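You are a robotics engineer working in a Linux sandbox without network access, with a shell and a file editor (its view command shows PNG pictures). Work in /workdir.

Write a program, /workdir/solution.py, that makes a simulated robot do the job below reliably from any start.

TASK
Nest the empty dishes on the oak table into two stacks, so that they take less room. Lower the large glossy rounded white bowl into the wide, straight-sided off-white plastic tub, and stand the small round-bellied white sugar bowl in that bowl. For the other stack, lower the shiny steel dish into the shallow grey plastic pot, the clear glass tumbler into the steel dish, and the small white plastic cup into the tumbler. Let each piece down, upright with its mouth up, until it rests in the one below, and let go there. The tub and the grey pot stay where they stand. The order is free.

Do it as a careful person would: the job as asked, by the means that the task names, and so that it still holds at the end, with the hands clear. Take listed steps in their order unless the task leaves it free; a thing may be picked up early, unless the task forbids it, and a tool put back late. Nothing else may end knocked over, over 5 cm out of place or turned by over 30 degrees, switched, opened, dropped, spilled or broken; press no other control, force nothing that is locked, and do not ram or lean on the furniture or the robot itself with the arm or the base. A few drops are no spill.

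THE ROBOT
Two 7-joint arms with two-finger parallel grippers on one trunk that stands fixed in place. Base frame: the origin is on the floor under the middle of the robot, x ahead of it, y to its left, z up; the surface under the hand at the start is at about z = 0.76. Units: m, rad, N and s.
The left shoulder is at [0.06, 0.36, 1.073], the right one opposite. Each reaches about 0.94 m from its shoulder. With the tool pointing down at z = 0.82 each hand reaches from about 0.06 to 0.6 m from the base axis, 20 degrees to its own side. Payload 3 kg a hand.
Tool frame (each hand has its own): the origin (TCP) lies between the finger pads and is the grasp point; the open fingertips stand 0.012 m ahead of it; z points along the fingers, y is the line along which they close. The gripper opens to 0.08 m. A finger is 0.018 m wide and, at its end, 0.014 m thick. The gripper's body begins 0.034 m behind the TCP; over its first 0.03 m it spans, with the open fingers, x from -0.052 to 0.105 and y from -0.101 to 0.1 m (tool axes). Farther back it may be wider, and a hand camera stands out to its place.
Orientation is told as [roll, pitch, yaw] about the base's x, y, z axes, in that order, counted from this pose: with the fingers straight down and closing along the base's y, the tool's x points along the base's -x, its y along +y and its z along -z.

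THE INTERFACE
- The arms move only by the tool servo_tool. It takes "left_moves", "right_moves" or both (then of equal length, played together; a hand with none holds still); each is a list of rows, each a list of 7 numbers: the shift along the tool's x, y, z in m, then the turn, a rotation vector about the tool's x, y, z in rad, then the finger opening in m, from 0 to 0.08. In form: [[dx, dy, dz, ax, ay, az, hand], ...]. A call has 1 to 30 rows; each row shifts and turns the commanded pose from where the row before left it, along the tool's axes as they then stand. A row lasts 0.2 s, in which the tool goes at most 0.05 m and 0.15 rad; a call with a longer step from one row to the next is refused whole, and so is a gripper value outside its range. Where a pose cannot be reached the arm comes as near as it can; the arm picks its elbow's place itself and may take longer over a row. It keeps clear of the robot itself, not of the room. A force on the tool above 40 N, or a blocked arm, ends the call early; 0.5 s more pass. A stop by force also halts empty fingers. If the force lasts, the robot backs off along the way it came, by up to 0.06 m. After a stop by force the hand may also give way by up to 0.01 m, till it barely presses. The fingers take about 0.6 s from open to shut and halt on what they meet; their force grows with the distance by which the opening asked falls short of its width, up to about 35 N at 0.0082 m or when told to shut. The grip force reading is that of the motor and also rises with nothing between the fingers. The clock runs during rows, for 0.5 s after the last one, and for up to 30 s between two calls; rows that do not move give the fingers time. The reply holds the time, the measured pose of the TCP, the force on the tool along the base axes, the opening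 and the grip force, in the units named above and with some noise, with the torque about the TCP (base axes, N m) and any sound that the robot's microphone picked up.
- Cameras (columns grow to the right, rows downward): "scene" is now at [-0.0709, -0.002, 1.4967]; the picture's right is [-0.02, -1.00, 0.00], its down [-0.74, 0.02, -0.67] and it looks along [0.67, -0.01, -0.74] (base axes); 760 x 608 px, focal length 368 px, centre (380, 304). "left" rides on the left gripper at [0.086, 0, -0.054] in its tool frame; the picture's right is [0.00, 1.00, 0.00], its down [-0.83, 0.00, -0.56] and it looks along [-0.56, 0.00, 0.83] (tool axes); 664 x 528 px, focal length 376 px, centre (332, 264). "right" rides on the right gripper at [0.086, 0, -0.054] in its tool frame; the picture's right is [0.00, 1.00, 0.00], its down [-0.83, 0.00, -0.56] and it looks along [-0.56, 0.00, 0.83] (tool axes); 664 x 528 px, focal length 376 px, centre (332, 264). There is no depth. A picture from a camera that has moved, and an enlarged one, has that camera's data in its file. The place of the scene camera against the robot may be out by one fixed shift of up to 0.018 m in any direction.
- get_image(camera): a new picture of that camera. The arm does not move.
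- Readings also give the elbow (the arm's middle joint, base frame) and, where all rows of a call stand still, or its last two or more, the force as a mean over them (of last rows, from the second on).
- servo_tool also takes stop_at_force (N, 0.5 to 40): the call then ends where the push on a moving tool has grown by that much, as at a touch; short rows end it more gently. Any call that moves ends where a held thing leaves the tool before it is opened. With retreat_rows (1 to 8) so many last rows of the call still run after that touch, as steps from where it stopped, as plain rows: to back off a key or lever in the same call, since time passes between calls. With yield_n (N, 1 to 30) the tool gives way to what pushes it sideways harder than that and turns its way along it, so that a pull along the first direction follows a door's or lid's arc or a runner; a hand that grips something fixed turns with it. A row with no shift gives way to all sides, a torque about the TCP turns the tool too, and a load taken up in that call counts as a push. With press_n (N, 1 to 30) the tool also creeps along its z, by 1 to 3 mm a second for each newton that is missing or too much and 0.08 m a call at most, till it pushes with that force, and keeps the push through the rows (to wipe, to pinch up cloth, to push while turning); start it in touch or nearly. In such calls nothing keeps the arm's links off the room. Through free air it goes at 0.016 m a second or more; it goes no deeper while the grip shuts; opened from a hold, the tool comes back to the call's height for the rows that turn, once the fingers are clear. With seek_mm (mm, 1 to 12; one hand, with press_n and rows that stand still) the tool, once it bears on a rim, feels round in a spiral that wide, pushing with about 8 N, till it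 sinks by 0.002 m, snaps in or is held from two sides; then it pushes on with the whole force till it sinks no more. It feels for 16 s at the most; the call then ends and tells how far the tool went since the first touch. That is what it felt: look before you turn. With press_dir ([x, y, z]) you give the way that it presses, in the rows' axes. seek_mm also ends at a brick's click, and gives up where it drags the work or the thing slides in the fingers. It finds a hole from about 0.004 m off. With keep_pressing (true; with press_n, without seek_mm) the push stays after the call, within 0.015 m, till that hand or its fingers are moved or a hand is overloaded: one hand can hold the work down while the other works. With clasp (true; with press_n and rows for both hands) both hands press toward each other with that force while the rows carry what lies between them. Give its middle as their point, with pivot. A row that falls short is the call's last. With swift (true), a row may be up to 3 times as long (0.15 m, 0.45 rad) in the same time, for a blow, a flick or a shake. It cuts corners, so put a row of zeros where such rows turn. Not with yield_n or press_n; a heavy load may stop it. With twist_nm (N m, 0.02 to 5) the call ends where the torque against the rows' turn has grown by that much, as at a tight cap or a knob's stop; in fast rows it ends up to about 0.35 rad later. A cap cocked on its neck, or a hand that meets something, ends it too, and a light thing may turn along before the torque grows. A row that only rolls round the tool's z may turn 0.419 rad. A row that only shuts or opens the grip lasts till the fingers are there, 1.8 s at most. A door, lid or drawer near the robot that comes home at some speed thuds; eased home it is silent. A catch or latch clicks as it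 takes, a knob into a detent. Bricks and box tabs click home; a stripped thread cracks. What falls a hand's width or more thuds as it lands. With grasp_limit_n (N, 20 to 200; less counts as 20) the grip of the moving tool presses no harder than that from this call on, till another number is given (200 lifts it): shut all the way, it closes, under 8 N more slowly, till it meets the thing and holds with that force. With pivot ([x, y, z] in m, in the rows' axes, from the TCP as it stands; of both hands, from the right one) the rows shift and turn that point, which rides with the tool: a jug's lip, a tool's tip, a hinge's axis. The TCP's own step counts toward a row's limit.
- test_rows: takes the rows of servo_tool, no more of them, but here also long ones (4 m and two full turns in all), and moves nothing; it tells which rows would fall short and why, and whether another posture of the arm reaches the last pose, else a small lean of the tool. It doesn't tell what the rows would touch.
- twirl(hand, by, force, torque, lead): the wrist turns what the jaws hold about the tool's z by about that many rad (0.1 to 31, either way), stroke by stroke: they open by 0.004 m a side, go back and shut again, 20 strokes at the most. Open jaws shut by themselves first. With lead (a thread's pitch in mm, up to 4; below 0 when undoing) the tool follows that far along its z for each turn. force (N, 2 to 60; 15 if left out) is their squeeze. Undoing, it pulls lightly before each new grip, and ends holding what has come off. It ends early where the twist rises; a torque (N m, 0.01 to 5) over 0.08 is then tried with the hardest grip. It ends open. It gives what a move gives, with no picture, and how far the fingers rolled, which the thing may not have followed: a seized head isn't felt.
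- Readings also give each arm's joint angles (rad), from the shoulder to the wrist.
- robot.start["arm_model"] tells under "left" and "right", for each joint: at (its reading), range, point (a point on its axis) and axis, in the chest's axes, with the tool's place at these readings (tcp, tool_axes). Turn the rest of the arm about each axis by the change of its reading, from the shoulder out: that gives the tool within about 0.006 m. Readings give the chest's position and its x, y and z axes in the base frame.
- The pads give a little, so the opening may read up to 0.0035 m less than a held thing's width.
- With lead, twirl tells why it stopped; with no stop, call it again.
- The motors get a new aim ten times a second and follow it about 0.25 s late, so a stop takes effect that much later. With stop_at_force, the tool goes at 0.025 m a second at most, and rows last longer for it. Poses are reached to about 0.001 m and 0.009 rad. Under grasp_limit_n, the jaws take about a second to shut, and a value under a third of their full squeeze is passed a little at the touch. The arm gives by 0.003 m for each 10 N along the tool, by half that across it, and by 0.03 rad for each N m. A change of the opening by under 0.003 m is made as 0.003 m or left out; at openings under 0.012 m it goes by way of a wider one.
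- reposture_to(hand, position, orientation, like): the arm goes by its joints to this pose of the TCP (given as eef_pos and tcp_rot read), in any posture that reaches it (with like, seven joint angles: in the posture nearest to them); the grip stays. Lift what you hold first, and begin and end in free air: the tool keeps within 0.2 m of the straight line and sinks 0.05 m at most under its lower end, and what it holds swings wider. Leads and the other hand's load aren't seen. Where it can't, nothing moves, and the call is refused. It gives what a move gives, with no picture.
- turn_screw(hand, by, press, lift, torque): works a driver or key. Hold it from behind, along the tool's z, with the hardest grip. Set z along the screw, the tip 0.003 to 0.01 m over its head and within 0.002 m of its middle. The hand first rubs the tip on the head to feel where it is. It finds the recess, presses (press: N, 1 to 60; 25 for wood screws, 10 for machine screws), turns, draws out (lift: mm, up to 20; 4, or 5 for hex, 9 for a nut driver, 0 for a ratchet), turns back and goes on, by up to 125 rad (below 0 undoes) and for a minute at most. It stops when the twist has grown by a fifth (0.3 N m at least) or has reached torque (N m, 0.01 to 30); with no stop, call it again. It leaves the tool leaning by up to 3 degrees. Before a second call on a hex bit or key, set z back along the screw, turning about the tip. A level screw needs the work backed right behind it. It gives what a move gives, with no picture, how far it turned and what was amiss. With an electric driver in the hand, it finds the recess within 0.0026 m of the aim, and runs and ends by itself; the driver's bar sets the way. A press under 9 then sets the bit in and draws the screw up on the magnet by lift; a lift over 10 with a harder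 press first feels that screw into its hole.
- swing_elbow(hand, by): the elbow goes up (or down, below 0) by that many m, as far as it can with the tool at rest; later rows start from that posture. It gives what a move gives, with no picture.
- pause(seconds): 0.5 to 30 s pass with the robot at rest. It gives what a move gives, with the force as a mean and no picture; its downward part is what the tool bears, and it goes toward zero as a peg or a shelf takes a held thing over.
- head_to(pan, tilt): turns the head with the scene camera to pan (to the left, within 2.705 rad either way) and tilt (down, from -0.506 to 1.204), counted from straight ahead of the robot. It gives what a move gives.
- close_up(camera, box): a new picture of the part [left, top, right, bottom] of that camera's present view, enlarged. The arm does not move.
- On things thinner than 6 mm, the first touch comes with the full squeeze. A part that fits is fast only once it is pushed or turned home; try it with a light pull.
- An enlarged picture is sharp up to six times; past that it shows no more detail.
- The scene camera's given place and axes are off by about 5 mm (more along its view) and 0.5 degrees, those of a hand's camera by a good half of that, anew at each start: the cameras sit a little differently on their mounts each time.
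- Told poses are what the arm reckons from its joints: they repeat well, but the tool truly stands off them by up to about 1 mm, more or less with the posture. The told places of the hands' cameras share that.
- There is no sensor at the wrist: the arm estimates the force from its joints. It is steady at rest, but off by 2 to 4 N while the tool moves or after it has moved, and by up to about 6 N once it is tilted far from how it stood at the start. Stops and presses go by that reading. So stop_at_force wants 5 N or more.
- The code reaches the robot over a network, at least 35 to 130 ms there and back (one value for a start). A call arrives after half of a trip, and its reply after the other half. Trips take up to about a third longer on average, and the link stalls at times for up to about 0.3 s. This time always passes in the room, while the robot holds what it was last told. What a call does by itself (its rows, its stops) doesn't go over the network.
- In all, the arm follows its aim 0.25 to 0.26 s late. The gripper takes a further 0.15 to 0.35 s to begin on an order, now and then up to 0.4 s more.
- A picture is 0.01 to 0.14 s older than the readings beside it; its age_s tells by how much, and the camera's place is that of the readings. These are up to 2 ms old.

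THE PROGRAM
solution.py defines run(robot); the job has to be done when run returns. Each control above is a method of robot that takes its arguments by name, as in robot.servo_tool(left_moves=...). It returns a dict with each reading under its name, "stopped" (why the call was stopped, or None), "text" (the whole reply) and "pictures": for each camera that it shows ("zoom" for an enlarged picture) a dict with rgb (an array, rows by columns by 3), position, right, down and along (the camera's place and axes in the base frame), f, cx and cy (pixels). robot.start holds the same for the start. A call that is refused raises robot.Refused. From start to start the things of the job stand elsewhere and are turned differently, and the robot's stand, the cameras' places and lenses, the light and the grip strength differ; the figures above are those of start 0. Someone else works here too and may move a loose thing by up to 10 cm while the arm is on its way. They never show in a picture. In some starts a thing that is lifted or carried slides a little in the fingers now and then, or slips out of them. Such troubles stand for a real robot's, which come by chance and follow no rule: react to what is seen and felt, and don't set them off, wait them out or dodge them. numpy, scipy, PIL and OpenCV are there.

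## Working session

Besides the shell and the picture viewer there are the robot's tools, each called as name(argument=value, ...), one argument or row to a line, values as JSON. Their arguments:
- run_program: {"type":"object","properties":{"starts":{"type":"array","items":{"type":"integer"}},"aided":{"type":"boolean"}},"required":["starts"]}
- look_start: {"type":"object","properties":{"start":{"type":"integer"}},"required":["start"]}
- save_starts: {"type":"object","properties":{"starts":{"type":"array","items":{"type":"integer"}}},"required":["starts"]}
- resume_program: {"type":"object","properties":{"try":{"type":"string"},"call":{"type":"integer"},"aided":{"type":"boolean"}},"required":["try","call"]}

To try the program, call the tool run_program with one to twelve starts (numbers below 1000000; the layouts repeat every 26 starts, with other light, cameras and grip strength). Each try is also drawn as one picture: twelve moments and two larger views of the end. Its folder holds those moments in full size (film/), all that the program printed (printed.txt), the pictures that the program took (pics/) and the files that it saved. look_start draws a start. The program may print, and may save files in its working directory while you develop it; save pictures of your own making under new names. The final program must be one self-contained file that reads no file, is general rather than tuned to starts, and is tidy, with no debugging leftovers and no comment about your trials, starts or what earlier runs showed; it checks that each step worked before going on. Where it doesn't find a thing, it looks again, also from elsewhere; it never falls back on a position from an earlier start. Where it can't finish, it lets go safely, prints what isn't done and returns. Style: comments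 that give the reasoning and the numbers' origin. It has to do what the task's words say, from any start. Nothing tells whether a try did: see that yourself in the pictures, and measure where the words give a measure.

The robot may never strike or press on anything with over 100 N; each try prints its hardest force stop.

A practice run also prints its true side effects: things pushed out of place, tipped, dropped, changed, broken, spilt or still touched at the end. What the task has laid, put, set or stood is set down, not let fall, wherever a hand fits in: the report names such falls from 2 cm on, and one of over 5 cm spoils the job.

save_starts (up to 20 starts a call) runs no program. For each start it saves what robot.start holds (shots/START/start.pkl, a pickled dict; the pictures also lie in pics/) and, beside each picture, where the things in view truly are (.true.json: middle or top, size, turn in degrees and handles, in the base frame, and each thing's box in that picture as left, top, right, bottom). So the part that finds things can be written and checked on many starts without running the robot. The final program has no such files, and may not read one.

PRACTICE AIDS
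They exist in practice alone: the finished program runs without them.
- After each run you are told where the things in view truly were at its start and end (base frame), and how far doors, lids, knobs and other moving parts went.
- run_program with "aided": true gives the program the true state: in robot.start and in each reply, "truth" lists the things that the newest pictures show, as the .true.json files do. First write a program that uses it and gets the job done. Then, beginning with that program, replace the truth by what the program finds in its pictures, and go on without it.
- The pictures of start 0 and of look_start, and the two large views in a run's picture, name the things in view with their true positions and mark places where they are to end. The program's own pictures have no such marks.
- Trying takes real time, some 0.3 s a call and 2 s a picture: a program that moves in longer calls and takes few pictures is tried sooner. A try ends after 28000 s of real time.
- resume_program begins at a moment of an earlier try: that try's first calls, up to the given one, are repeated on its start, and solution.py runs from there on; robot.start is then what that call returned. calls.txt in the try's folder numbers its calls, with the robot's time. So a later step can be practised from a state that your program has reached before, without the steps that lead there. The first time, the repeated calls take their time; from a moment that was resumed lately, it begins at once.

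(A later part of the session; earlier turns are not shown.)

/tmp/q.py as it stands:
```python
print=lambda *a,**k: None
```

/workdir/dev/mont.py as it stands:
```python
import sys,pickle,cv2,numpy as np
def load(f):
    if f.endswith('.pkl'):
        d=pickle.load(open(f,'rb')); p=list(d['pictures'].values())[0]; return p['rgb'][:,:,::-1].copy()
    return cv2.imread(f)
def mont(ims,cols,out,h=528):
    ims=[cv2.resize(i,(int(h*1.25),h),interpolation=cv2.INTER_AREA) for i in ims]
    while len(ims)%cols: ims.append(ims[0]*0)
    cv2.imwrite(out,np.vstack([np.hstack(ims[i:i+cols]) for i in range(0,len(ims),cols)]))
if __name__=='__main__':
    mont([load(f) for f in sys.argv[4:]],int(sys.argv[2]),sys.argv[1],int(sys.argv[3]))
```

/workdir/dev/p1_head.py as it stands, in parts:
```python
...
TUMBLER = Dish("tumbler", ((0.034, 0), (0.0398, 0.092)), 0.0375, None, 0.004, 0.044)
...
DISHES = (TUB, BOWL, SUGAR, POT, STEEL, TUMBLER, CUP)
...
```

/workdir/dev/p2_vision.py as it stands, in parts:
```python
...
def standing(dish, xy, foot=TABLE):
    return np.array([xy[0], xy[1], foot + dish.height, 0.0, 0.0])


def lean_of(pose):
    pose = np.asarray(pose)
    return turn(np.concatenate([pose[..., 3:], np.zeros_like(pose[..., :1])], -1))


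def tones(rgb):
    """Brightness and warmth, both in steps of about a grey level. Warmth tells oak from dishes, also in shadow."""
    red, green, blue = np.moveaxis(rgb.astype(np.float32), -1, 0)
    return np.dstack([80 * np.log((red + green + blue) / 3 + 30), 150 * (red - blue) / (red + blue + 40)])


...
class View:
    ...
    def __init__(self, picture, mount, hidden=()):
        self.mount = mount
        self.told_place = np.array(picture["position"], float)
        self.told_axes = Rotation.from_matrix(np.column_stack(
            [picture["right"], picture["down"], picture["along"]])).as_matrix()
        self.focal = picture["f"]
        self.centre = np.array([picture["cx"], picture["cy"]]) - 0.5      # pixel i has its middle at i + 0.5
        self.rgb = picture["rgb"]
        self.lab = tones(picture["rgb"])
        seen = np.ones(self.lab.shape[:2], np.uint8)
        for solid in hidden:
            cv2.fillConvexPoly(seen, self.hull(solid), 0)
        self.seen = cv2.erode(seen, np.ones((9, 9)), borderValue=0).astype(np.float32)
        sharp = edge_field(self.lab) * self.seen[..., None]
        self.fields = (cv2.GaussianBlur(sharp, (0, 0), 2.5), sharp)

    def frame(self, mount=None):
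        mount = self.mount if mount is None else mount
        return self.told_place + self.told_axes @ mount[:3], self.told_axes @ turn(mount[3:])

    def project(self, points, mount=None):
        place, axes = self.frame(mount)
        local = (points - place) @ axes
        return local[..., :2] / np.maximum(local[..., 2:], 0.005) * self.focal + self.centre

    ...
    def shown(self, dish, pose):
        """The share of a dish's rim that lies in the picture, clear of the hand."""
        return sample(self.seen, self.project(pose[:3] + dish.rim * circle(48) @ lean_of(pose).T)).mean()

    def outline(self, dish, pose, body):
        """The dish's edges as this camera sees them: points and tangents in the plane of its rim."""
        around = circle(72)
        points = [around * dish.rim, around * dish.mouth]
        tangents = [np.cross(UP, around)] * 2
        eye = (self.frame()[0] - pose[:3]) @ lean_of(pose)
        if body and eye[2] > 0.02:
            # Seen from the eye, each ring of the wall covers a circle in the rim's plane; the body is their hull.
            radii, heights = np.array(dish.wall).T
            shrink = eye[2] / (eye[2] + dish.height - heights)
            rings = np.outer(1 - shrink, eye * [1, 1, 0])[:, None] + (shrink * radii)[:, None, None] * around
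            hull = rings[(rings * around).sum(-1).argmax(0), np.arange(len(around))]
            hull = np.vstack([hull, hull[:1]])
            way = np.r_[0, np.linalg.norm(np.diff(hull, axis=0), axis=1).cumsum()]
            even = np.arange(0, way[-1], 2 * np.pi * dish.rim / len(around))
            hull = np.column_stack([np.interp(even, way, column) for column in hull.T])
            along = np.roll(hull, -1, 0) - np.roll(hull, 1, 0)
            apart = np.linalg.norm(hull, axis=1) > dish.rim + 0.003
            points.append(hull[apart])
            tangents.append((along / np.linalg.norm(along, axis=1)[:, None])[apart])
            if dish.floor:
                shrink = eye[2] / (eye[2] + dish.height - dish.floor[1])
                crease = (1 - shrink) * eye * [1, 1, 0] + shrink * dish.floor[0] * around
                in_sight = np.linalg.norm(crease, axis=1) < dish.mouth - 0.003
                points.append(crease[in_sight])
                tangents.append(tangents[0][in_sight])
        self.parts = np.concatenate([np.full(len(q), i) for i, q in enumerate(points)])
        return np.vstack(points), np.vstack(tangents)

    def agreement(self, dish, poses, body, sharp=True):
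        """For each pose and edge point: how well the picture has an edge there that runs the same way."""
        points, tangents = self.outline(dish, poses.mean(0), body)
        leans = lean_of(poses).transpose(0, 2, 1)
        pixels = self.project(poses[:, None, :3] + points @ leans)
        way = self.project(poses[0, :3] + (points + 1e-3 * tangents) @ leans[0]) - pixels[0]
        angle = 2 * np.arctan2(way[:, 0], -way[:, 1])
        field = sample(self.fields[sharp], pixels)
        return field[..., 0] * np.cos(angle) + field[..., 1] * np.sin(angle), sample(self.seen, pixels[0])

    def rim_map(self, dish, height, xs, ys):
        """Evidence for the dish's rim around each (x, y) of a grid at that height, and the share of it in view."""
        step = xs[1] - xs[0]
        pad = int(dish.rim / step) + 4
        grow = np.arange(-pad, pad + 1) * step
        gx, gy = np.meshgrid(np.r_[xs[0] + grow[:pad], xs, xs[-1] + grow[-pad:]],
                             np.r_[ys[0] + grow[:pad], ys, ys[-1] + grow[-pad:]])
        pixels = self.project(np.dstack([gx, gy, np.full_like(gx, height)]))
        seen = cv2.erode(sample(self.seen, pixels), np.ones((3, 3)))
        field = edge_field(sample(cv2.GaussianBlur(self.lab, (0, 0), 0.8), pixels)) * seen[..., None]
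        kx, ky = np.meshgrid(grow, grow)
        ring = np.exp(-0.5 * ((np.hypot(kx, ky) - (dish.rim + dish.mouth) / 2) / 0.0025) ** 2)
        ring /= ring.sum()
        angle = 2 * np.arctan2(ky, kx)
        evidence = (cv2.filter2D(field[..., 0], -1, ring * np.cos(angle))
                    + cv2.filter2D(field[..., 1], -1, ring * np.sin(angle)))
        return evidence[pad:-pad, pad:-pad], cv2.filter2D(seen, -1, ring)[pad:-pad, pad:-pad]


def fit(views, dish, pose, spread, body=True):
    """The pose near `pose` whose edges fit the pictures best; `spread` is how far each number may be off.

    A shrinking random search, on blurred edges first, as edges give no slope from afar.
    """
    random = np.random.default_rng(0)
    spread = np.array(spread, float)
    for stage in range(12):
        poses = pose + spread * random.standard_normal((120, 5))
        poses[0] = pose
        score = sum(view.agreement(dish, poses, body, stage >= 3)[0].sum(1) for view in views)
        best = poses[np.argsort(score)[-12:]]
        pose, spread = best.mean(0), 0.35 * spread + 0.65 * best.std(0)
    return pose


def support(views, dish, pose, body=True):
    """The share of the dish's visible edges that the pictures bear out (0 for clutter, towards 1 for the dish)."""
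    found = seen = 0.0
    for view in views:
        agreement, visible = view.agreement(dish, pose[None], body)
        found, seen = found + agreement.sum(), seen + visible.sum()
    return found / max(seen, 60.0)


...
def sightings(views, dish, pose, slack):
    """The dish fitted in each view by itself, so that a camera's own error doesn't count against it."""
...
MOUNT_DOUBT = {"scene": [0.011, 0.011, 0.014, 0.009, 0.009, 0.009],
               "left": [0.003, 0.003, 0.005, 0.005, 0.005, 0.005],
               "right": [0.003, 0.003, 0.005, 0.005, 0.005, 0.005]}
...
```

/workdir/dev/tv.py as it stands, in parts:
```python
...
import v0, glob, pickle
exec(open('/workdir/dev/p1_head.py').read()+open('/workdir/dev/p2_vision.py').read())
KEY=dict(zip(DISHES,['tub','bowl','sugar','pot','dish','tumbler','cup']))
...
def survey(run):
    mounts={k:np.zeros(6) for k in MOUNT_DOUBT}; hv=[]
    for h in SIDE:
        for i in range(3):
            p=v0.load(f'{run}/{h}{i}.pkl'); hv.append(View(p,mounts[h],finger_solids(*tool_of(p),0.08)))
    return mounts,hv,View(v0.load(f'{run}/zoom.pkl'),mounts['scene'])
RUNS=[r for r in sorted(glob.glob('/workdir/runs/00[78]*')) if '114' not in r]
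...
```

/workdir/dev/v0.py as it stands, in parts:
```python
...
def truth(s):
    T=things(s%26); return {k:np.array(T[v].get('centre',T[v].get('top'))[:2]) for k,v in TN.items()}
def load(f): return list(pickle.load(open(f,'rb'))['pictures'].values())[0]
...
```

View /workdir/pics/a.png

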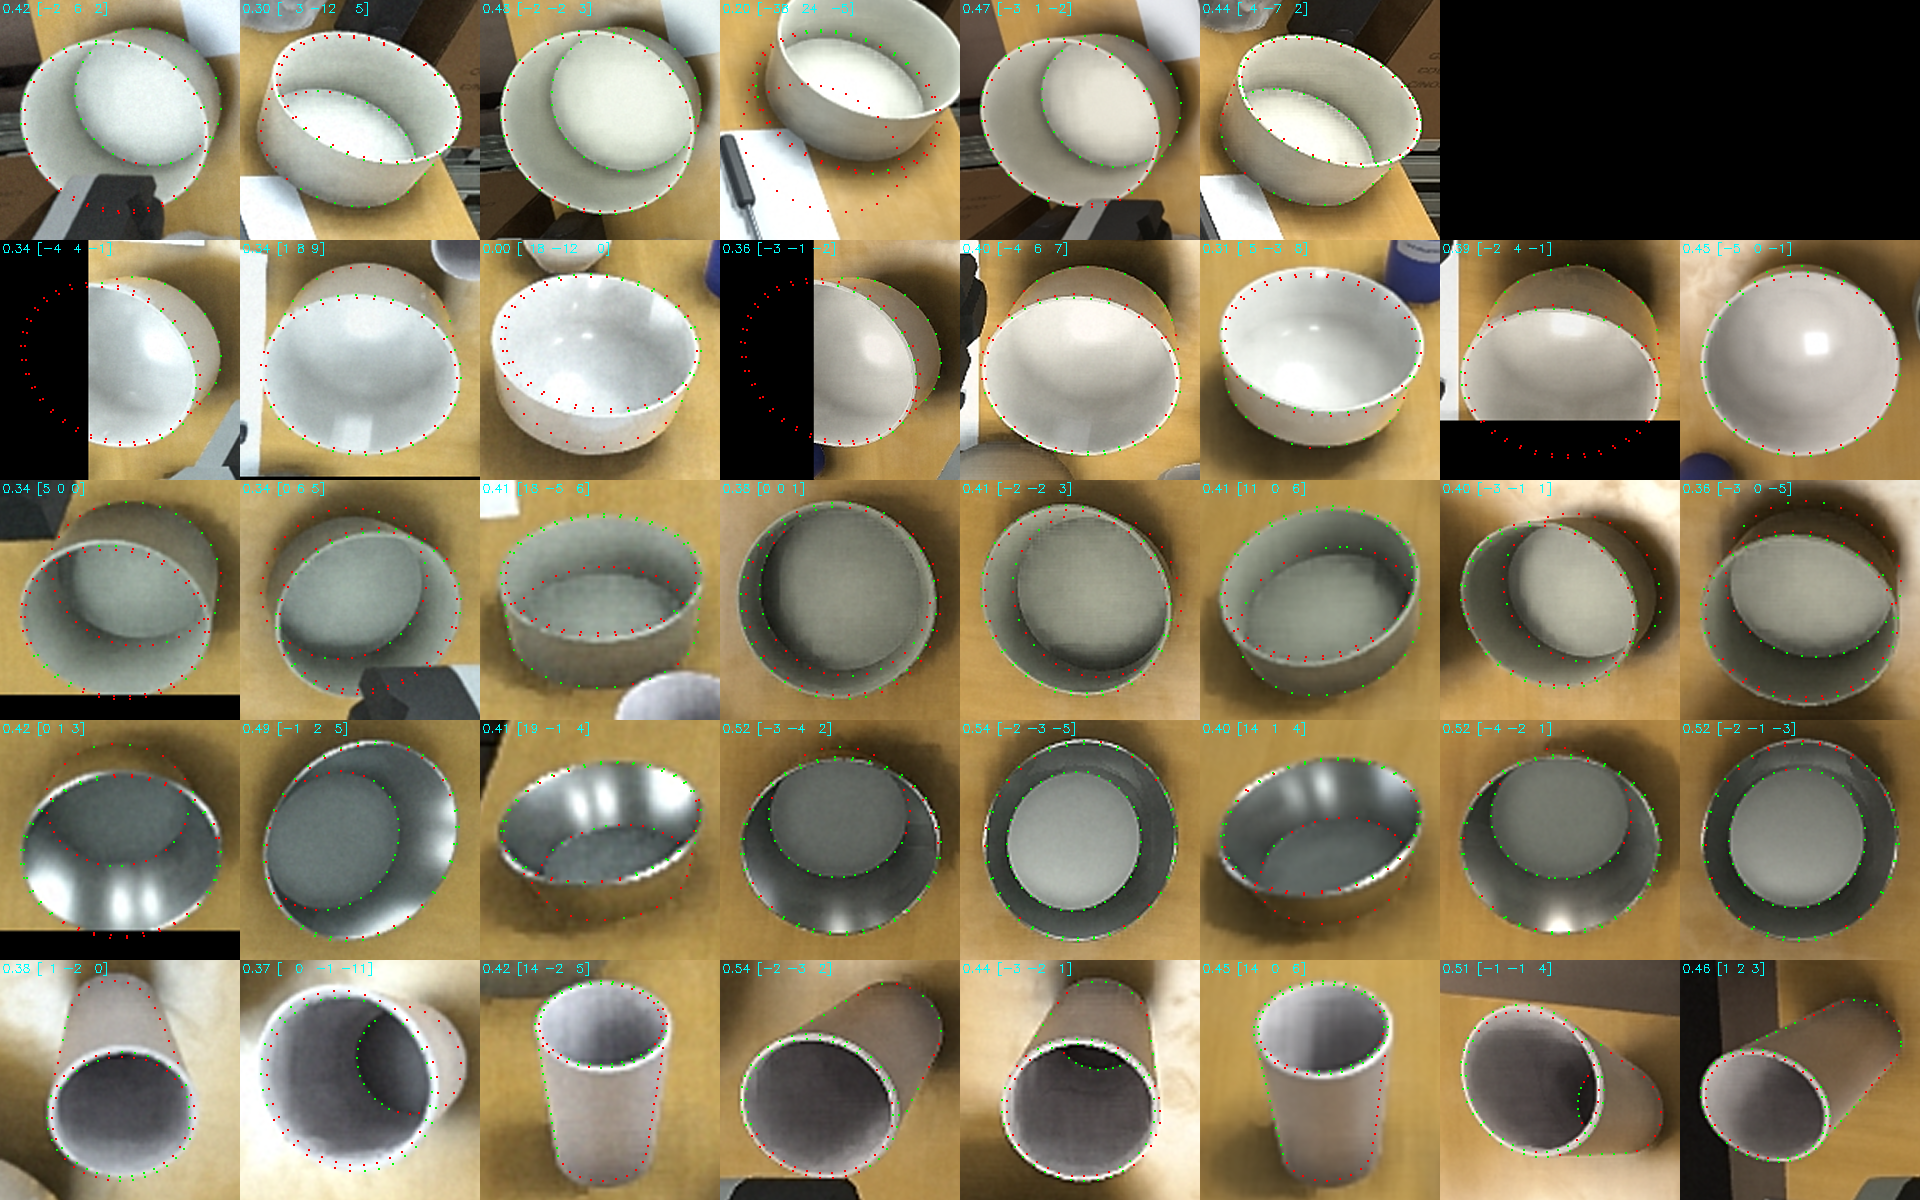

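```bash
cd /workdir; python - <<'E'
p=open('dev/p2_vision.py').read()
a=p.index('def fit('); b=p.index('def support')
p=p[:a]+'''def fit(views, dish, pose, spread, body=True):
    """The pose near `pose` whose edges fit the pictures best; `spread` is how far each number may be off.

    A shrinking random search, on blurred edges first, as edges give no slope from afar.
    """
    random = np.random.default_rng(0)
    spread = np.array(spread, float)
    for stage, count in enumerate((900, 300) + (150,) * 8):
        poses = pose + spread * random.standard_normal((count, 5))
        poses[0] = pose
        score = sum(view.agreement(dish, poses, body, stage >= 2)[0].sum(1) for view in views)
        best = poses[np.argsort(score)[-(1 + stage):]]
        pose, spread = best.mean(0), 0.65 * spread
    return pose


'''+p[b:]
p=p.replace("cv2.GaussianBlur(sharp, (0, 0), 2.5), sharp","cv2.GaussianBlur(sharp, (0, 0), 2.0), cv2.GaussianBlur(sharp, (0, 0), 0.6)")
open('dev/p2_vision.py','w').write(p)
E
cat > t8.py <<'E'
exec(open('dev/tv.py').read())
import dataclasses
data=[]
for run in RUNS:
    s=int(run.split('start')[1]); T=v0.truth(s); mounts,hv,sv=survey(run)
    for it,slack in enumerate((0.006,0.002)):
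        S={d:sightings(hv,d,standing(d,T[KEY[d]]),slack*0.7)+sightings([sv],d,standing(d,T[KEY[d]]),slack*1.7) for d in DISHES}
        for name,m in mounts.items():
            def err(x):
                r=[x]
                for d in DISHES:
                    for v,own,sc,sh in S[d]:
                        if v.mount is m and sc>0: r.append((v.project(standing(d,T[KEY[d]])[:3],x*MOUNT_DOUBT[name])-v.project(own[:3]))/0.5)
                return np.concatenate(r)
            r=least_squares(err,m/MOUNT_DOUBT[name],loss='soft_l1'); m[:]=r.x*MOUNT_DOUBT[name]
            if it: print(s,name,np.round(m*1e3,1),'res px %.2f max %.2f'%(np.median(abs(r.fun[6:]))*.5,abs(r.fun[6:]).max()*.5))
    data.append((T,hv+[sv]))
pickle.dump([{v.focal if 0 else i:v.mount.copy() for i,v in enumerate(vs)} for T,vs in data],open('pics/mounts.pkl','wb'))
def score(d,k,part):
    f=n=0
    for T,vs in data:
        pose=standing(d,T[k])
        for v in vs:
            if v.shown(d,pose)>0.5:
                a,w=v.agreement(d,pose[None],True); m=v.parts==part; f+=a[0][m].sum(); n+=w[m].sum()
    return f/max(n,1)
R=dataclasses.replace
for d in DISHES:
    k=KEY[d]; print(k,[round(score(d,k,i),2) for i in range(4)])
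    print('  radial',' '.join('%.1f:%.2f'%(r*1e3,score(R(d,mouth=r),k,1)) for r in np.arange(d.mouth-0.003,d.rim+0.0031,0.0005)))
    print('  height',' '.join('%.0f:%.2f'%(h*1e3,score(R(d,wall=d.wall[:-1]+((d.rim,h),)),k,0)) for h in d.height+np.arange(-.004,.0041,.001)))
    print('  foot',' '.join('%.1f:%.2f'%(r*1e3,score(R(d,wall=((r,0),)+d.wall[1:]),k,2)) for r in d.wall[0][0]+np.arange(-.008,.0061,.001)))
    fl=d.floor or (d.wall[0][0]-0.003,0.004 if d is not TUMBLER else 0.012)
    print('  floor',' '.join('%.1f:%.2f'%(r*1e3,score(R(d,floor=(r,fl[1])),k,3)) for r in fl[0]+np.arange(-.008,.0061,.001)))
E
python t8.py
```

```text
104 scene [-1.3 11.6 10.7  1.5 -4.3  0.9] res px 0.20 max 0.73
104 left [-2.4 -0.9  4.7  1.6  2.9 -5.2] res px 0.23 max 1.71
104 right [-1.4 -2.4 -4.3 -3.4  3.9 -6.9] res px 0.29 max 1.49
111 scene [ 8.6  4.9  8.7 -4.2 -2.4  1.6] res px 0.20 max 0.76
111 left [ 0.7  5.3 -1.7  4.8  1.7 -1.1] res px 0.32 max 2.11
111 right [  1.2   0.2 -10.2   6.1   0.1  -9.2] res px 0.28 max 1.59
112 scene [ 2.5  6.1 12.6 -4.7 -6.8 -3.5] res px 0.08 max 0.36
112 left [-0.4  7.8  0.4 14.5 -2.7 -0.9] res px 0.34 max 1.67
112 right [-2.5  1.3  1.   0.9 -5.9  1.1] res px 0.53 max 1.70
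121 scene [ 3.  12.1 13.2 -0.9 -6.2  7. ] res px 0.14 max 0.89
121 left [ 1.1  1.8 -1.9  3.2  4.9 -2.2] res px 0.37 max 3.70
121 right [ 1.7 -1.5  0.5 -6.8  0.7  4.6] res px 0.17 max 0.83
124 scene [-0.2  2.2 11.8  3.  -8.6  2.9] res px 0.15 max 0.61
124 left [-1.6  2.   7.2 -1.6 -0.7  1.7] res px 0.26 max 0.85
124 right [-0.5 -1.5 -5.7  0.1  6.6  4. ] res px 0.34 max 2.40
125 scene [ 8.6  3.4  5.4 -9.5  0.6 -2. ] res px 0.16 max 0.76
125 left [ 0.9 -3.5 -1.9  0.5 -3.6 -0.8] res px 0.41 max 1.48
125 right [-6.4  4.6  0.3  5.9  0.9  1.3] res px 0.37 max 2.83
126 scene [ 4.7  7.4  5.   2.  -3.   3.1] res px 0.25 max 0.85
126 left [-0.9  1.5 -2.4  6.3  0.1  4.5] res px 0.23 max 1.75
126 right [-1.   0.8  2.4 -2.   1.9  3.7] res px 0.23 max 0.81
128 scene [-2.7  6.8  5.  -1.4 -0.9 -4.8] res px 0.16 max 0.39
128 left [ 2.7 -0.3 -0.1 -4.8 -1.8 -0.8] res px 0.39 max 2.85
128 right [ 0.4  2.3 -4.6 -3.2  2.3 -1. ] res px 0.21 max 1.21
tub [np.float64(0.5), np.float64(0.17), np.float64(0.43), np.float64(0.45)]
  radial 76.8:0.09 77.3:0.10 77.8:0.11 78.3:0.12 78.8:0.14 79.3:0.15 79.8:0.17 80.3:0.19 80.8:0.22 81.3:0.28 81.8:0.36 82.3:0.44 82.8:0.50 83.3:0.52 83.8:0.49 84.3:0.42 84.8:0.34 85.3:0.25 85.8:0.18
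  height 71:0.31 72:0.36 73:0.43 74:0.48 75:0.50 76:0.48 77:0.43 78:0.37 79:0.30
  foot 67.5:0.17 68.5:0.17 69.5:0.15 70.5:0.13 71.5:0.12 72.5:0.13 73.5:0.18 74.5:0.30 75.5:0.43 76.5:0.47 77.5:0.39 78.5:0.28 79.5:0.21 80.5:0.19 81.5:0.20
  floor 64.5:0.13 65.5:0.13 66.5:0.12 67.5:0.12 68.5:0.14 69.5:0.18 70.5:0.27 71.5:0.39 72.5:0.45 73.5:0.39 74.5:0.25 75.5:0.19 76.5:0.23 77.5:0.30 78.5:0.36
bowl [np.float64(0.47), np.float64(0.2), np.float64(0.21), np.float64(0.0)]
  radial 77.0:0.08 77.5:0.10 78.0:0.12 78.5:0.14 79.0:0.16 79.5:0.18 80.0:0.20 80.5:0.21 81.0:0.23 81.5:0.24 82.0:0.28 82.5:0.33 83.0:0.41 83.5:0.47 84.0:0.51 84.5:0.51 85.0:0.46 85.5:0.39 86.0:0.30 86.5:0.23
  height 86:0.31 87:0.35 88:0.40 89:0.44 90:0.47 91:0.48 92:0.46 93:0.42 94:0.38
  foot 35.5:0.20 36.5:0.20 37.5:0.20 38.5:0.20 39.5:0.20 40.5:0.20 41.5:0.20 42.5:0.20 43.5:0.21 44.5:0.22 45.5:0.23 46.5:0.24 47.5:0.24 48.5:0.24 49.5:0.24
  floor 32.5:0.04 33.5:0.04 34.5:0.05 35.5:0.06 36.5:0.06 37.5:0.06 38.5:0.06 39.5:0.06 40.5:0.05 41.5:0.05 42.5:0.05 43.5:0.05 44.5:0.04 45.5:0.04 46.5:0.04
sugar [np.float64(0.48), np.float64(0.42), np.float64(0.47), np.float64(0.0)]
  radial 32.3:0.19 32.8:0.23 33.3:0.28 33.8:0.34 34.3:0.39 34.8:0.42 35.3:0.42 35.8:0.40 36.3:0.36 36.8:0.34 37.3:0.35 37.8:0.39 38.3:0.44 38.8:0.48 39.3:0.50 39.8:0.48 40.3:0.43 40.8:0.37 41.3:0.31 41.8:0.25
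  height 61:0.33 62:0.37 63:0.41 64:0.45 65:0.48 66:0.48 67:0.45 68:0.41 69:0.37
  foot 20.0:0.44 21.0:0.44 22.0:0.44 23.0:0.44 24.0:0.44 25.0:0.44 26.0:0.45 27.0:0.46 28.0:0.47 29.0:0.47 30.0:0.45 31.0:0.43 32.0:0.40 33.0:0.39 34.0:0.38
  floor 17.0:0.06 18.0:0.06 19.0:0.05 20.0:0.05 21.0:0.04 22.0:0.04 23.0:0.03 24.0:0.02 25.0:0.02 26.0:0.04 27.0:0.08 28.0:0.13 29.0:0.16 30.0:0.17 31.0:0.14
pot [np.float64(0.5), np.float64(0.3), np.float64(0.19), np.float64(0.2)]
  radial 54.0:0.13 54.5:0.14 55.0:0.17 55.5:0.19 56.0:0.23 56.5:0.26 57.0:0.30 57.5:0.32 58.0:0.35 58.5:0.39 59.0:0.44 59.5:0.49 60.0:0.51 60.5:0.49 61.0:0.44 61.5:0.37 62.0:0.30 62.5:0.23
  height 36:0.37 37:0.42 38:0.46 39:0.49 40:0.50 41:0.49 42:0.46 43:0.43 44:0.39
  foot 50.0:0.11 51.0:0.14 52.0:0.20 53.0:0.30 54.0:0.40 55.0:0.43 56.0:0.37 57.0:0.26 58.0:0.19 59.0:0.16 60.0:0.15 61.0:0.15 62.0:0.15 63.0:0.15 64.0:0.15
  floor 47.0:0.14 48.0:0.15 49.0:0.17 50.0:0.25 51.0:0.34 52.0:0.35 53.0:0.27 54.0:0.20 55.0:0.20 56.0:0.22 57.0:0.25 58.0:0.27 59.0:0.27 60.0:0.27 61.0:0.26
dish [np.float64(0.49), np.float64(0.43), np.float64(0.16), np.float64(0.36)]
  radial 50.3:0.12 50.8:0.16 51.3:0.20 51.8:0.26 52.3:0.32 52.8:0.38 53.3:0.43 53.8:0.47 54.3:0.49 54.8:0.49 55.3:0.48 55.8:0.45 56.3:0.40 56.8:0.34 57.3:0.27 57.8:0.22
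  height 32:0.43 33:0.47 34:0.49 35:0.50 36:0.49 37:0.48 38:0.45 39:0.41 40:0.37
  foot 34.5:0.12 35.5:0.11 36.5:0.10 37.5:0.09 38.5:0.10 39.5:0.12 40.5:0.15 41.5:0.17 42.5:0.16 43.5:0.14 44.5:0.13 45.5:0.12 46.5:0.13 47.5:0.14 48.5:0.15
  floor 33.0:0.11 34.0:0.11 35.0:0.10 36.0:0.10 37.0:0.13 38.0:0.20 39.0:0.31 40.0:0.39 41.0:0.36 42.0:0.25 43.0:0.16 44.0:0.12 45.0:0.13 46.0:0.15 47.0:0.16
tumbler [np.float64(0.45), np.float64(0.47), np.float64(0.33), np.float64(0.0)]
  radial 34.5:0.12 35.0:0.17 35.5:0.23 36.0:0.31 36.5:0.39 37.0:0.45 37.5:0.47 38.0:0.45 38.5:0.43 39.0:0.43 39.5:0.44 40.0:0.44 40.5:0.41 41.0:0.34 41.5:0.27 42.0:0.20 42.5:0.15
  height 88:0.41 89:0.44 90:0.45 91:0.45 92:0.45 93:0.43 94:0.41 95:0.38 96:0.34
  foot 26.0:0.20 27.0:0.22 28.0:0.22 29.0:0.22 30.0:0.23 31.0:0.24 32.0:0.27 33.0:0.31 34.0:0.33 35.0:0.33 36.0:0.31 37.0:0.25 38.0:0.18 39.0:0.13 40.0:0.09
  floor 23.0:0.00 24.0:0.00 25.0:0.01 26.0:0.01 27.0:0.02 28.0:0.03 29.0:0.06 30.0:0.11 31.0:0.18 32.0:0.26 33.0:0.32 34.0:0.31 35.0:0.23 36.0:0.11 37.0:0.03
cup [np.float64(0.45), np.float64(0.33), np.float64(0.36), np.float64(0.33)]
  radial 28.5:0.18 29.0:0.22 29.5:0.27 30.0:0.31 30.5:0.33 31.0:0.34 31.5:0.33 32.0:0.33 32.5:0.34 33.0:0.38 33.5:0.43 34.0:0.46 34.5:0.46 35.0:0.42 35.5:0.36 36.0:0.28 36.5:0.21
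  height 86:0.31 87:0.35 88:0.40 89:0.43 90:0.45 91:0.45 92:0.44 93:0.41 94:0.38
  foot 16.5:0.08 17.5:0.09 18.5:0.09 19.5:0.09 20.5:0.10 21.5:0.12 22.5:0.17 23.5:0.25 24.5:0.36 25.5:0.47 26.5:0.49 27.5:0.41 28.5:0.30 29.5:0.21 30.5:0.16
  floor 15.0:0.08 16.0:0.10 17.0:0.12 18.0:0.12 19.0:0.10 20.0:0.07 21.0:0.10 22.0:0.23 23.0:0.33 24.0:0.28 25.0:0.15 26.0:0.09 27.0:0.08 28.0:0.09 29.0:0.10
```

```bash
cd /workdir; cat > dev/p1_head.py <<'E'
"""Nest the dishes on the oak table into two stacks."""
from dataclasses import dataclass

import cv2
import numpy as np
from scipy.ndimage import map_coordinates
from scipy.optimize import least_squares, linear_sum_assignment
from scipy.spatial.transform import Rotation

TABLE = 0.76
UP = np.array([0.0, 0.0, 1.0])
SIDE = {"left": 1.0, "right": -1.0}


@dataclass(frozen=True)
class Dish:
    """A round dish; all sizes are measured on the dishes themselves."""
    name: str
    wall: tuple           # (radius, height) of the outer wall, from the foot to the rim
    mouth: float          # inner radius at the rim
    rings: tuple          # (radius, height) of the circles that show as edges inside it
    seat: float = 0.0     # height of its foot over the foot of the dish it rests in
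    hold: float = 0.0     # finger opening at which it is held

    @property
    def rim(self):
        return self.wall[-1][0]

    @property
    def height(self):
        return self.wall[-1][1]

    @property
    def radius(self):
        return max(r for r, _ in self.wall)


TUB = Dish("tub", ((0.0762, 0), (0.0832, 0.075)), 0.080, ((0.0725, 0.003),))
BOWL = Dish("bowl", ((0.0435, 0), (0.048, 0.007), (0.0775, 0.045), (0.0842, 0.09)), 0.080, (), 0.015, 0.004)
SUGAR = Dish("sugar bowl", ((0.0285, 0), (0.029, 0.005), (0.0415, 0.022), (0.0445, 0.033), (0.042, 0.045),
                            (0.037, 0.057), (0.039, 0.065)), 0.035, ((0.035, 0.065),), 0.004, 0.040)
POT = Dish("grey pot", ((0.0548, 0), (0.060, 0.04)), 0.057, ((0.0516, 0.004),))
STEEL = Dish("steel dish", ((0.042, 0), (0.0548, 0.0355)), 0.0533, ((0.0403, 0.002),), 0.004, 0.068)
TUMBLER = Dish("tumbler", ((0.0345, 0), (0.040, 0.092)), 0.0373, ((0.0373, 0.092), (0.0334, 0.012)), 0.004, 0.044)
CUP = Dish("cup", ((0.026, 0), (0.0342, 0.09)), 0.031, ((0.031, 0.09), (0.0232, 0.003)), 0.012, 0.030)
DISHES = (TUB, BOWL, SUGAR, POT, STEEL, TUMBLER, CUP)


def turn(vector):
    return Rotation.from_rotvec(vector).as_matrix()


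def circle(count):
    angle = np.linspace(0, 2 * np.pi, count, endpoint=False)
    return np.column_stack([np.cos(angle), np.sin(angle), np.zeros(count)])


E
python - <<'E'
p=open('dev/p2_vision.py').read()
a=p.index('    def outline'); b=p.index('    def agreement')
p=p[:a]+'''    def outline(self, dish, pose, body):
        """The dish's edges as this camera sees them: points and tangents in the plane of its rim."""
        around = circle(72)
        along = np.cross(UP, around)
        eye = (self.frame()[0] - pose[:3]) @ lean_of(pose)
        eye[2] = max(eye[2], 0.02)

        def cast(radius, height):
            """Seen from the eye, a circle lower down covers a smaller one in the rim's plane."""
            shrink = eye[2] / (eye[2] + dish.height - height)
            return (1 - shrink) * eye * [1, 1, 0] + shrink * radius * around

        points, tangents = [around * dish.rim], [along]
        for radius, height in dish.rings:
            ring = cast(radius, height)
            in_sight = np.linalg.norm(ring, axis=1) < dish.mouth + 1e-4
            if body or height == dish.height:
                points.append(ring[in_sight])
                tangents.append(along[in_sight])
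        if body:
            rings = np.array([cast(*ring) for ring in dish.wall])
            hull = rings[(rings * around).sum(-1).argmax(0), np.arange(len(around))]
            hull = np.vstack([hull, hull[:1]])
            way = np.r_[0, np.linalg.norm(np.diff(hull, axis=0), axis=1).cumsum()]
            even = np.arange(0, way[-1], 2 * np.pi * dish.rim / len(around))
            hull = np.column_stack([np.interp(even, way, column) for column in hull.T])
            chord = np.roll(hull, -1, 0) - np.roll(hull, 1, 0)
            apart = np.linalg.norm(hull, axis=1) > dish.rim + 0.003
            points.append(hull[apart])
            tangents.append((chord / np.linalg.norm(chord, axis=1)[:, None])[apart])
        self.parts = np.concatenate([np.full(len(q), i) for i, q in enumerate(points)])
        return np.vstack(points), np.vstack(tangents)

'''+p[b:]
p=p.replace("(dish.rim + dish.mouth) / 2) / 0.0025","dish.rim + 0.0005) / 0.0025")
open('dev/p2_vision.py','w').write(p)
E
cat > t9.py <<'E'
exec(open('dev/tv.py').read())
import dataclasses
M=pickle.load(open('pics/mounts.pkl','rb')); data=[]
for run,m in zip(RUNS,M):
    s=int(run.split('start')[1]); T=v0.truth(s); mounts,hv,sv=survey(run)
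    for i,v in enumerate(hv+[sv]): v.mount[:]=m[i]
    data.append((T,hv+[sv]))
def score(d,k):
    f=n=0
    for T,vs in data:
        pose=standing(d,T[k])
        for v in vs:
            if v.shown(d,pose)>0.5:
                a,w=v.agreement(d,pose[None],True); m=v.parts==v.parts.max(); f+=a[0][m].sum(); n+=w[m].sum()
    return f/max(n,1)
rng=np.random.default_rng(0)
for d,w in ((BOWL,[(0.045,0),(0.058,0.012),(0.071,0.03),(0.0785,0.05),(0.0842,0.09)]),):
    w=np.array(w); best=score(dataclasses.replace(d,wall=tuple(map(tuple,w))),KEY[d]); print(best)
    for it in range(250):
        t=w.copy(); i=rng.integers(len(w)-1); t[i,0]+=rng.normal()*0.002
        if i: t[i,1]+=rng.normal()*0.002
        sc=score(dataclasses.replace(d,wall=tuple(map(tuple,t))),KEY[d])
        if sc>best: best,w=sc,t
    print(best,np.round(w,4).tolist())
E
python t9.py
```

```text
0.42736398504520706
0.4856326510181678 [[0.0444, 0.0], [0.0581, 0.0148], [0.0764, 0.0367], [0.0782, 0.0424], [0.0842, 0.09]]
```

```bash
cd /workdir; sed -i 's/((0.0435, 0), (0.048, 0.007), (0.0775, 0.045), (0.0842, 0.09))/((0.0445, 0), (0.058, 0.0145), (0.0775, 0.039), (0.0842, 0.09))/' dev/p1_head.py
ls runs/004_start0/*.pkl runs/005_start3/*.pkl runs/006_start3/*.pkl | xargs -n1 basename | tr '\n' ' '; python - <<'E'
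import pickle,numpy as np
s=pickle.load(open('/workdir/shots/0/start.pkl','rb'))
print([k for k in s]); m=s['arm_model']['left']; print({k:np.round(v,3).tolist() if not isinstance(v,str) else v for k,v in m.items()}); print(s['arm_model']['right']['range'])
for i in range(0,26,5):
    s=pickle.load(open(f'/workdir/shots/{i}/start.pkl','rb')); print(s['chest position'],s['left_eef_pos'],s['right_eef_pos'],s['left_joint angles'],s['right_joint angles'])
d=pickle.load(open('/workdir/runs/008_start112/start.pkl','rb'))
E
grep -n "go \[" runs/008_start112/printed.txt | cut -c1-60; grep "^\[" runs/008_start112/printed.txt
```

```text
coindish_above.pkl coindish_grip.pkl coindish_side.pkl coindish_up.pkl hand_x.pkl hand_y.pkl hand_y_shut.pkl hand_y_zoom.pkl own_shut.pkl plasticcup_above.pkl plasticcup_grip.pkl plasticcup_side.pkl plasticcup_up.pkl tumbler_above.pkl tumbler_grip.pkl tumbler_side.pkl tumbler_up.pkl bowl_above.pkl bowl_grip.pkl bowl_side.pkl bowl_up.pkl coindish_above.pkl coindish_grip.pkl coindish_side.pkl coindish_up.pkl plasticpot_above.pkl plasticpot_grip.pkl plasticpot_side.pkl plasticpot_up.pkl plastictub_above.pkl plastictub_grip.pkl plastictub_side.pkl plastictub_up.pkl sugarbowl_above.pkl sugarbowl_grip.pkl sugarbowl_side.pkl sugarbowl_up.pkl coindish_above.pkl coindish_done.pkl coindish_down.pkl coindish_grip.pkl coindish_over.pkl coindish_up.pkl coindish_up2.pkl plasticcup_above.pkl plasticcup_done.pkl plasticcup_down.pkl plasticcup_grip.pkl plasticcup_over.pkl plasticcup_up.pkl plasticcup_up2.pkl sugarbowl_above.pkl sugarbowl_done.pkl sugarbowl_down.pkl sugarbowl_grip.pkl sugarbowl_over.pkl sugarbowl_up.pkl sugarbowl_up2.pkl tumbler_above.pkl tumbler_done.pkl tumbler_down.pkl tumbler_grip.pkl tumbler_over.pkl tumbler_up.pkl tumbler_up2.pkl ['stopped',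 'text', 't', 'left_eef_pos', 'left_tcp_rot', 'left_force', 'left_moment', 'left_opening', 'left_grasp_force', 'left_joint angles', 'left_elbow', 'right_eef_pos', 'right_tcp_rot', 'right_force', 'right_moment', 'right_opening', 'right_grasp_force', 'right_joint angles', 'right_elbow', 'chest position', 'chest axes', 'head pan, tilt', 'pictures', 'arm_model']Traceback (most recent call last):
  File "<stdin>", line 3, in <module>
    return _wrapfunc(a, 'round', decimals=decimals, out=out)
    return _wrapit(obj, method, *args, **kwds)
    result = getattr(arr, method)(*args, **kwds)
numpy._core._exceptions._UFuncOutputCastingError: Cannot cast ufunc 'multiply' output from dtype('float64') to dtype('bool') with casting rule 'same_kind'
```

```bash
cd /workdir; python - <<'E'
import pickle,numpy as np
s=pickle.load(open('/workdir/shots/0/start.pkl','rb'))
print(s['arm_model']['left']); print(s['arm_model']['right']['range'])
for i in range(0,26,5):
    s=pickle.load(open(f'/workdir/shots/{i}/start.pkl','rb')); print(s['chest position'],s['left_eef_pos'],s['right_eef_pos'],s['left_joint angles'],s['right_joint angles'])
E
grep "^\[" runs/008_start112/printed.txt; R=runs/006_start3; python dev/mont.py pics/a.png 4 384 $R/coindish_{above,grip,over,done}.pkl $R/tumbler_{above,grip,over,done}.pkl $R/sugarbowl_{above,grip}.pkl runs/005_start3/bowl_{above,up}.pkl
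```

```text
{'at': [0.06178, -0.562, 0.05585, 2.48622, 0.03176, 1.21597, 0.09721], 'range': [[-2.86234, 2.86234], [-1.72788, 1.72788], [-2.86234, 2.86234], [0.10472, 3.03687], [-2.86234, 2.86234], [-0.57596, 3.12414], [-3.64774, 2.07694]], 'point': [[0.06, 0.36, 0.0], [0.06, 0.36, 0.0], [-0.1081, 0.3704, 0.2674], [-0.0388, 0.3615, 0.3113], [0.3479, 0.3208, 0.2556], [0.3479, 0.3208, 0.2556], [0.4355, 0.3122, 0.1487]], 'axis': [[0.0, 0.0, -1.0], [0.0617, 0.9981, 0.0], [0.5319, -0.0329, -0.8462], [0.1088, 0.9936, 0.0298], [-0.9335, 0.0918, 0.3465], [0.0978, 0.9952, -0.0001], [-0.001, 0.0002, 1.0]], 'slides': [False, False, False, False, False, False, False], 'tcp': [0.4356, 0.3122, 0.0487], 'tool_axes': [[-1.0, 0.0007, -0.001], [0.0007, 1.0, -0.0002], [0.001, -0.0002, -1.0]]}
[[-2.86234, 2.86234], [-1.72788, 1.72788], [-2.86234, 2.86234], [0.10472, 3.03687], [-2.86234, 2.86234], [-0.57596, 3.12414], [-3.64774, 2.07694]]
[0.0001, -0.0, 1.073] [0.4358, 0.3119, 1.1217] [0.555, -0.1159, 1.0671] [0.061, -0.562, 0.056, 2.485, 0.031, 1.216, 0.098] [0.387, 0.017, 0.072, 2.058, -0.002, 1.066, 0.459]
[-0.0002, 0.0001, 1.073] [0.4756, 0.3731, 1.1032] [0.5304, -0.0954, 1.1717] [0.005, -0.426, -0.035, 2.426, -0.016, 1.141, -0.017] [0.422, -0.073, 0.087, 1.895, 0.007, 1.319, 0.508]
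[-0.0001, -0.0001, 1.073] [0.5478, 0.2227, 1.1314] [0.4887, -0.299, 1.1359] [0.157, -0.162, 0.11, 2.096, 0.019, 1.206, 0.258] [0.059, -0.393, 0.072, 2.311, 0.03, 1.222, 0.117]
[-0.0001, -0.0, 1.073] [0.4165, 0.3537, 1.1634] [0.4053, -0.0652, 1.0677] [0.054, -0.646, -0.028, 2.44, -0.019, 1.349, 0.037] [0.559, -0.278, 0.141, 2.381, 0.045, 1.037, 0.672]
[0.0001, -0.0, 1.073] [0.495, 0.2741, 1.1672] [0.507, -0.199, 1.0641] [0.063, -0.37, 0.113, 2.21, 0.044, 1.302, 0.157] [0.22, -0.208, 0.122, 2.321, 0.03, 1.026, 0.323]
[0.0001, 0.0001, 1.073] [0.5044, 0.2593, 1.0735] [0.5604, -0.1944, 1.1066] [0.113, -0.276, 0.105, 2.365, 0.031, 1.054, 0.199] [0.225, -0.087, 0.093, 2.077, 0.009, 1.15, 0.312]
```

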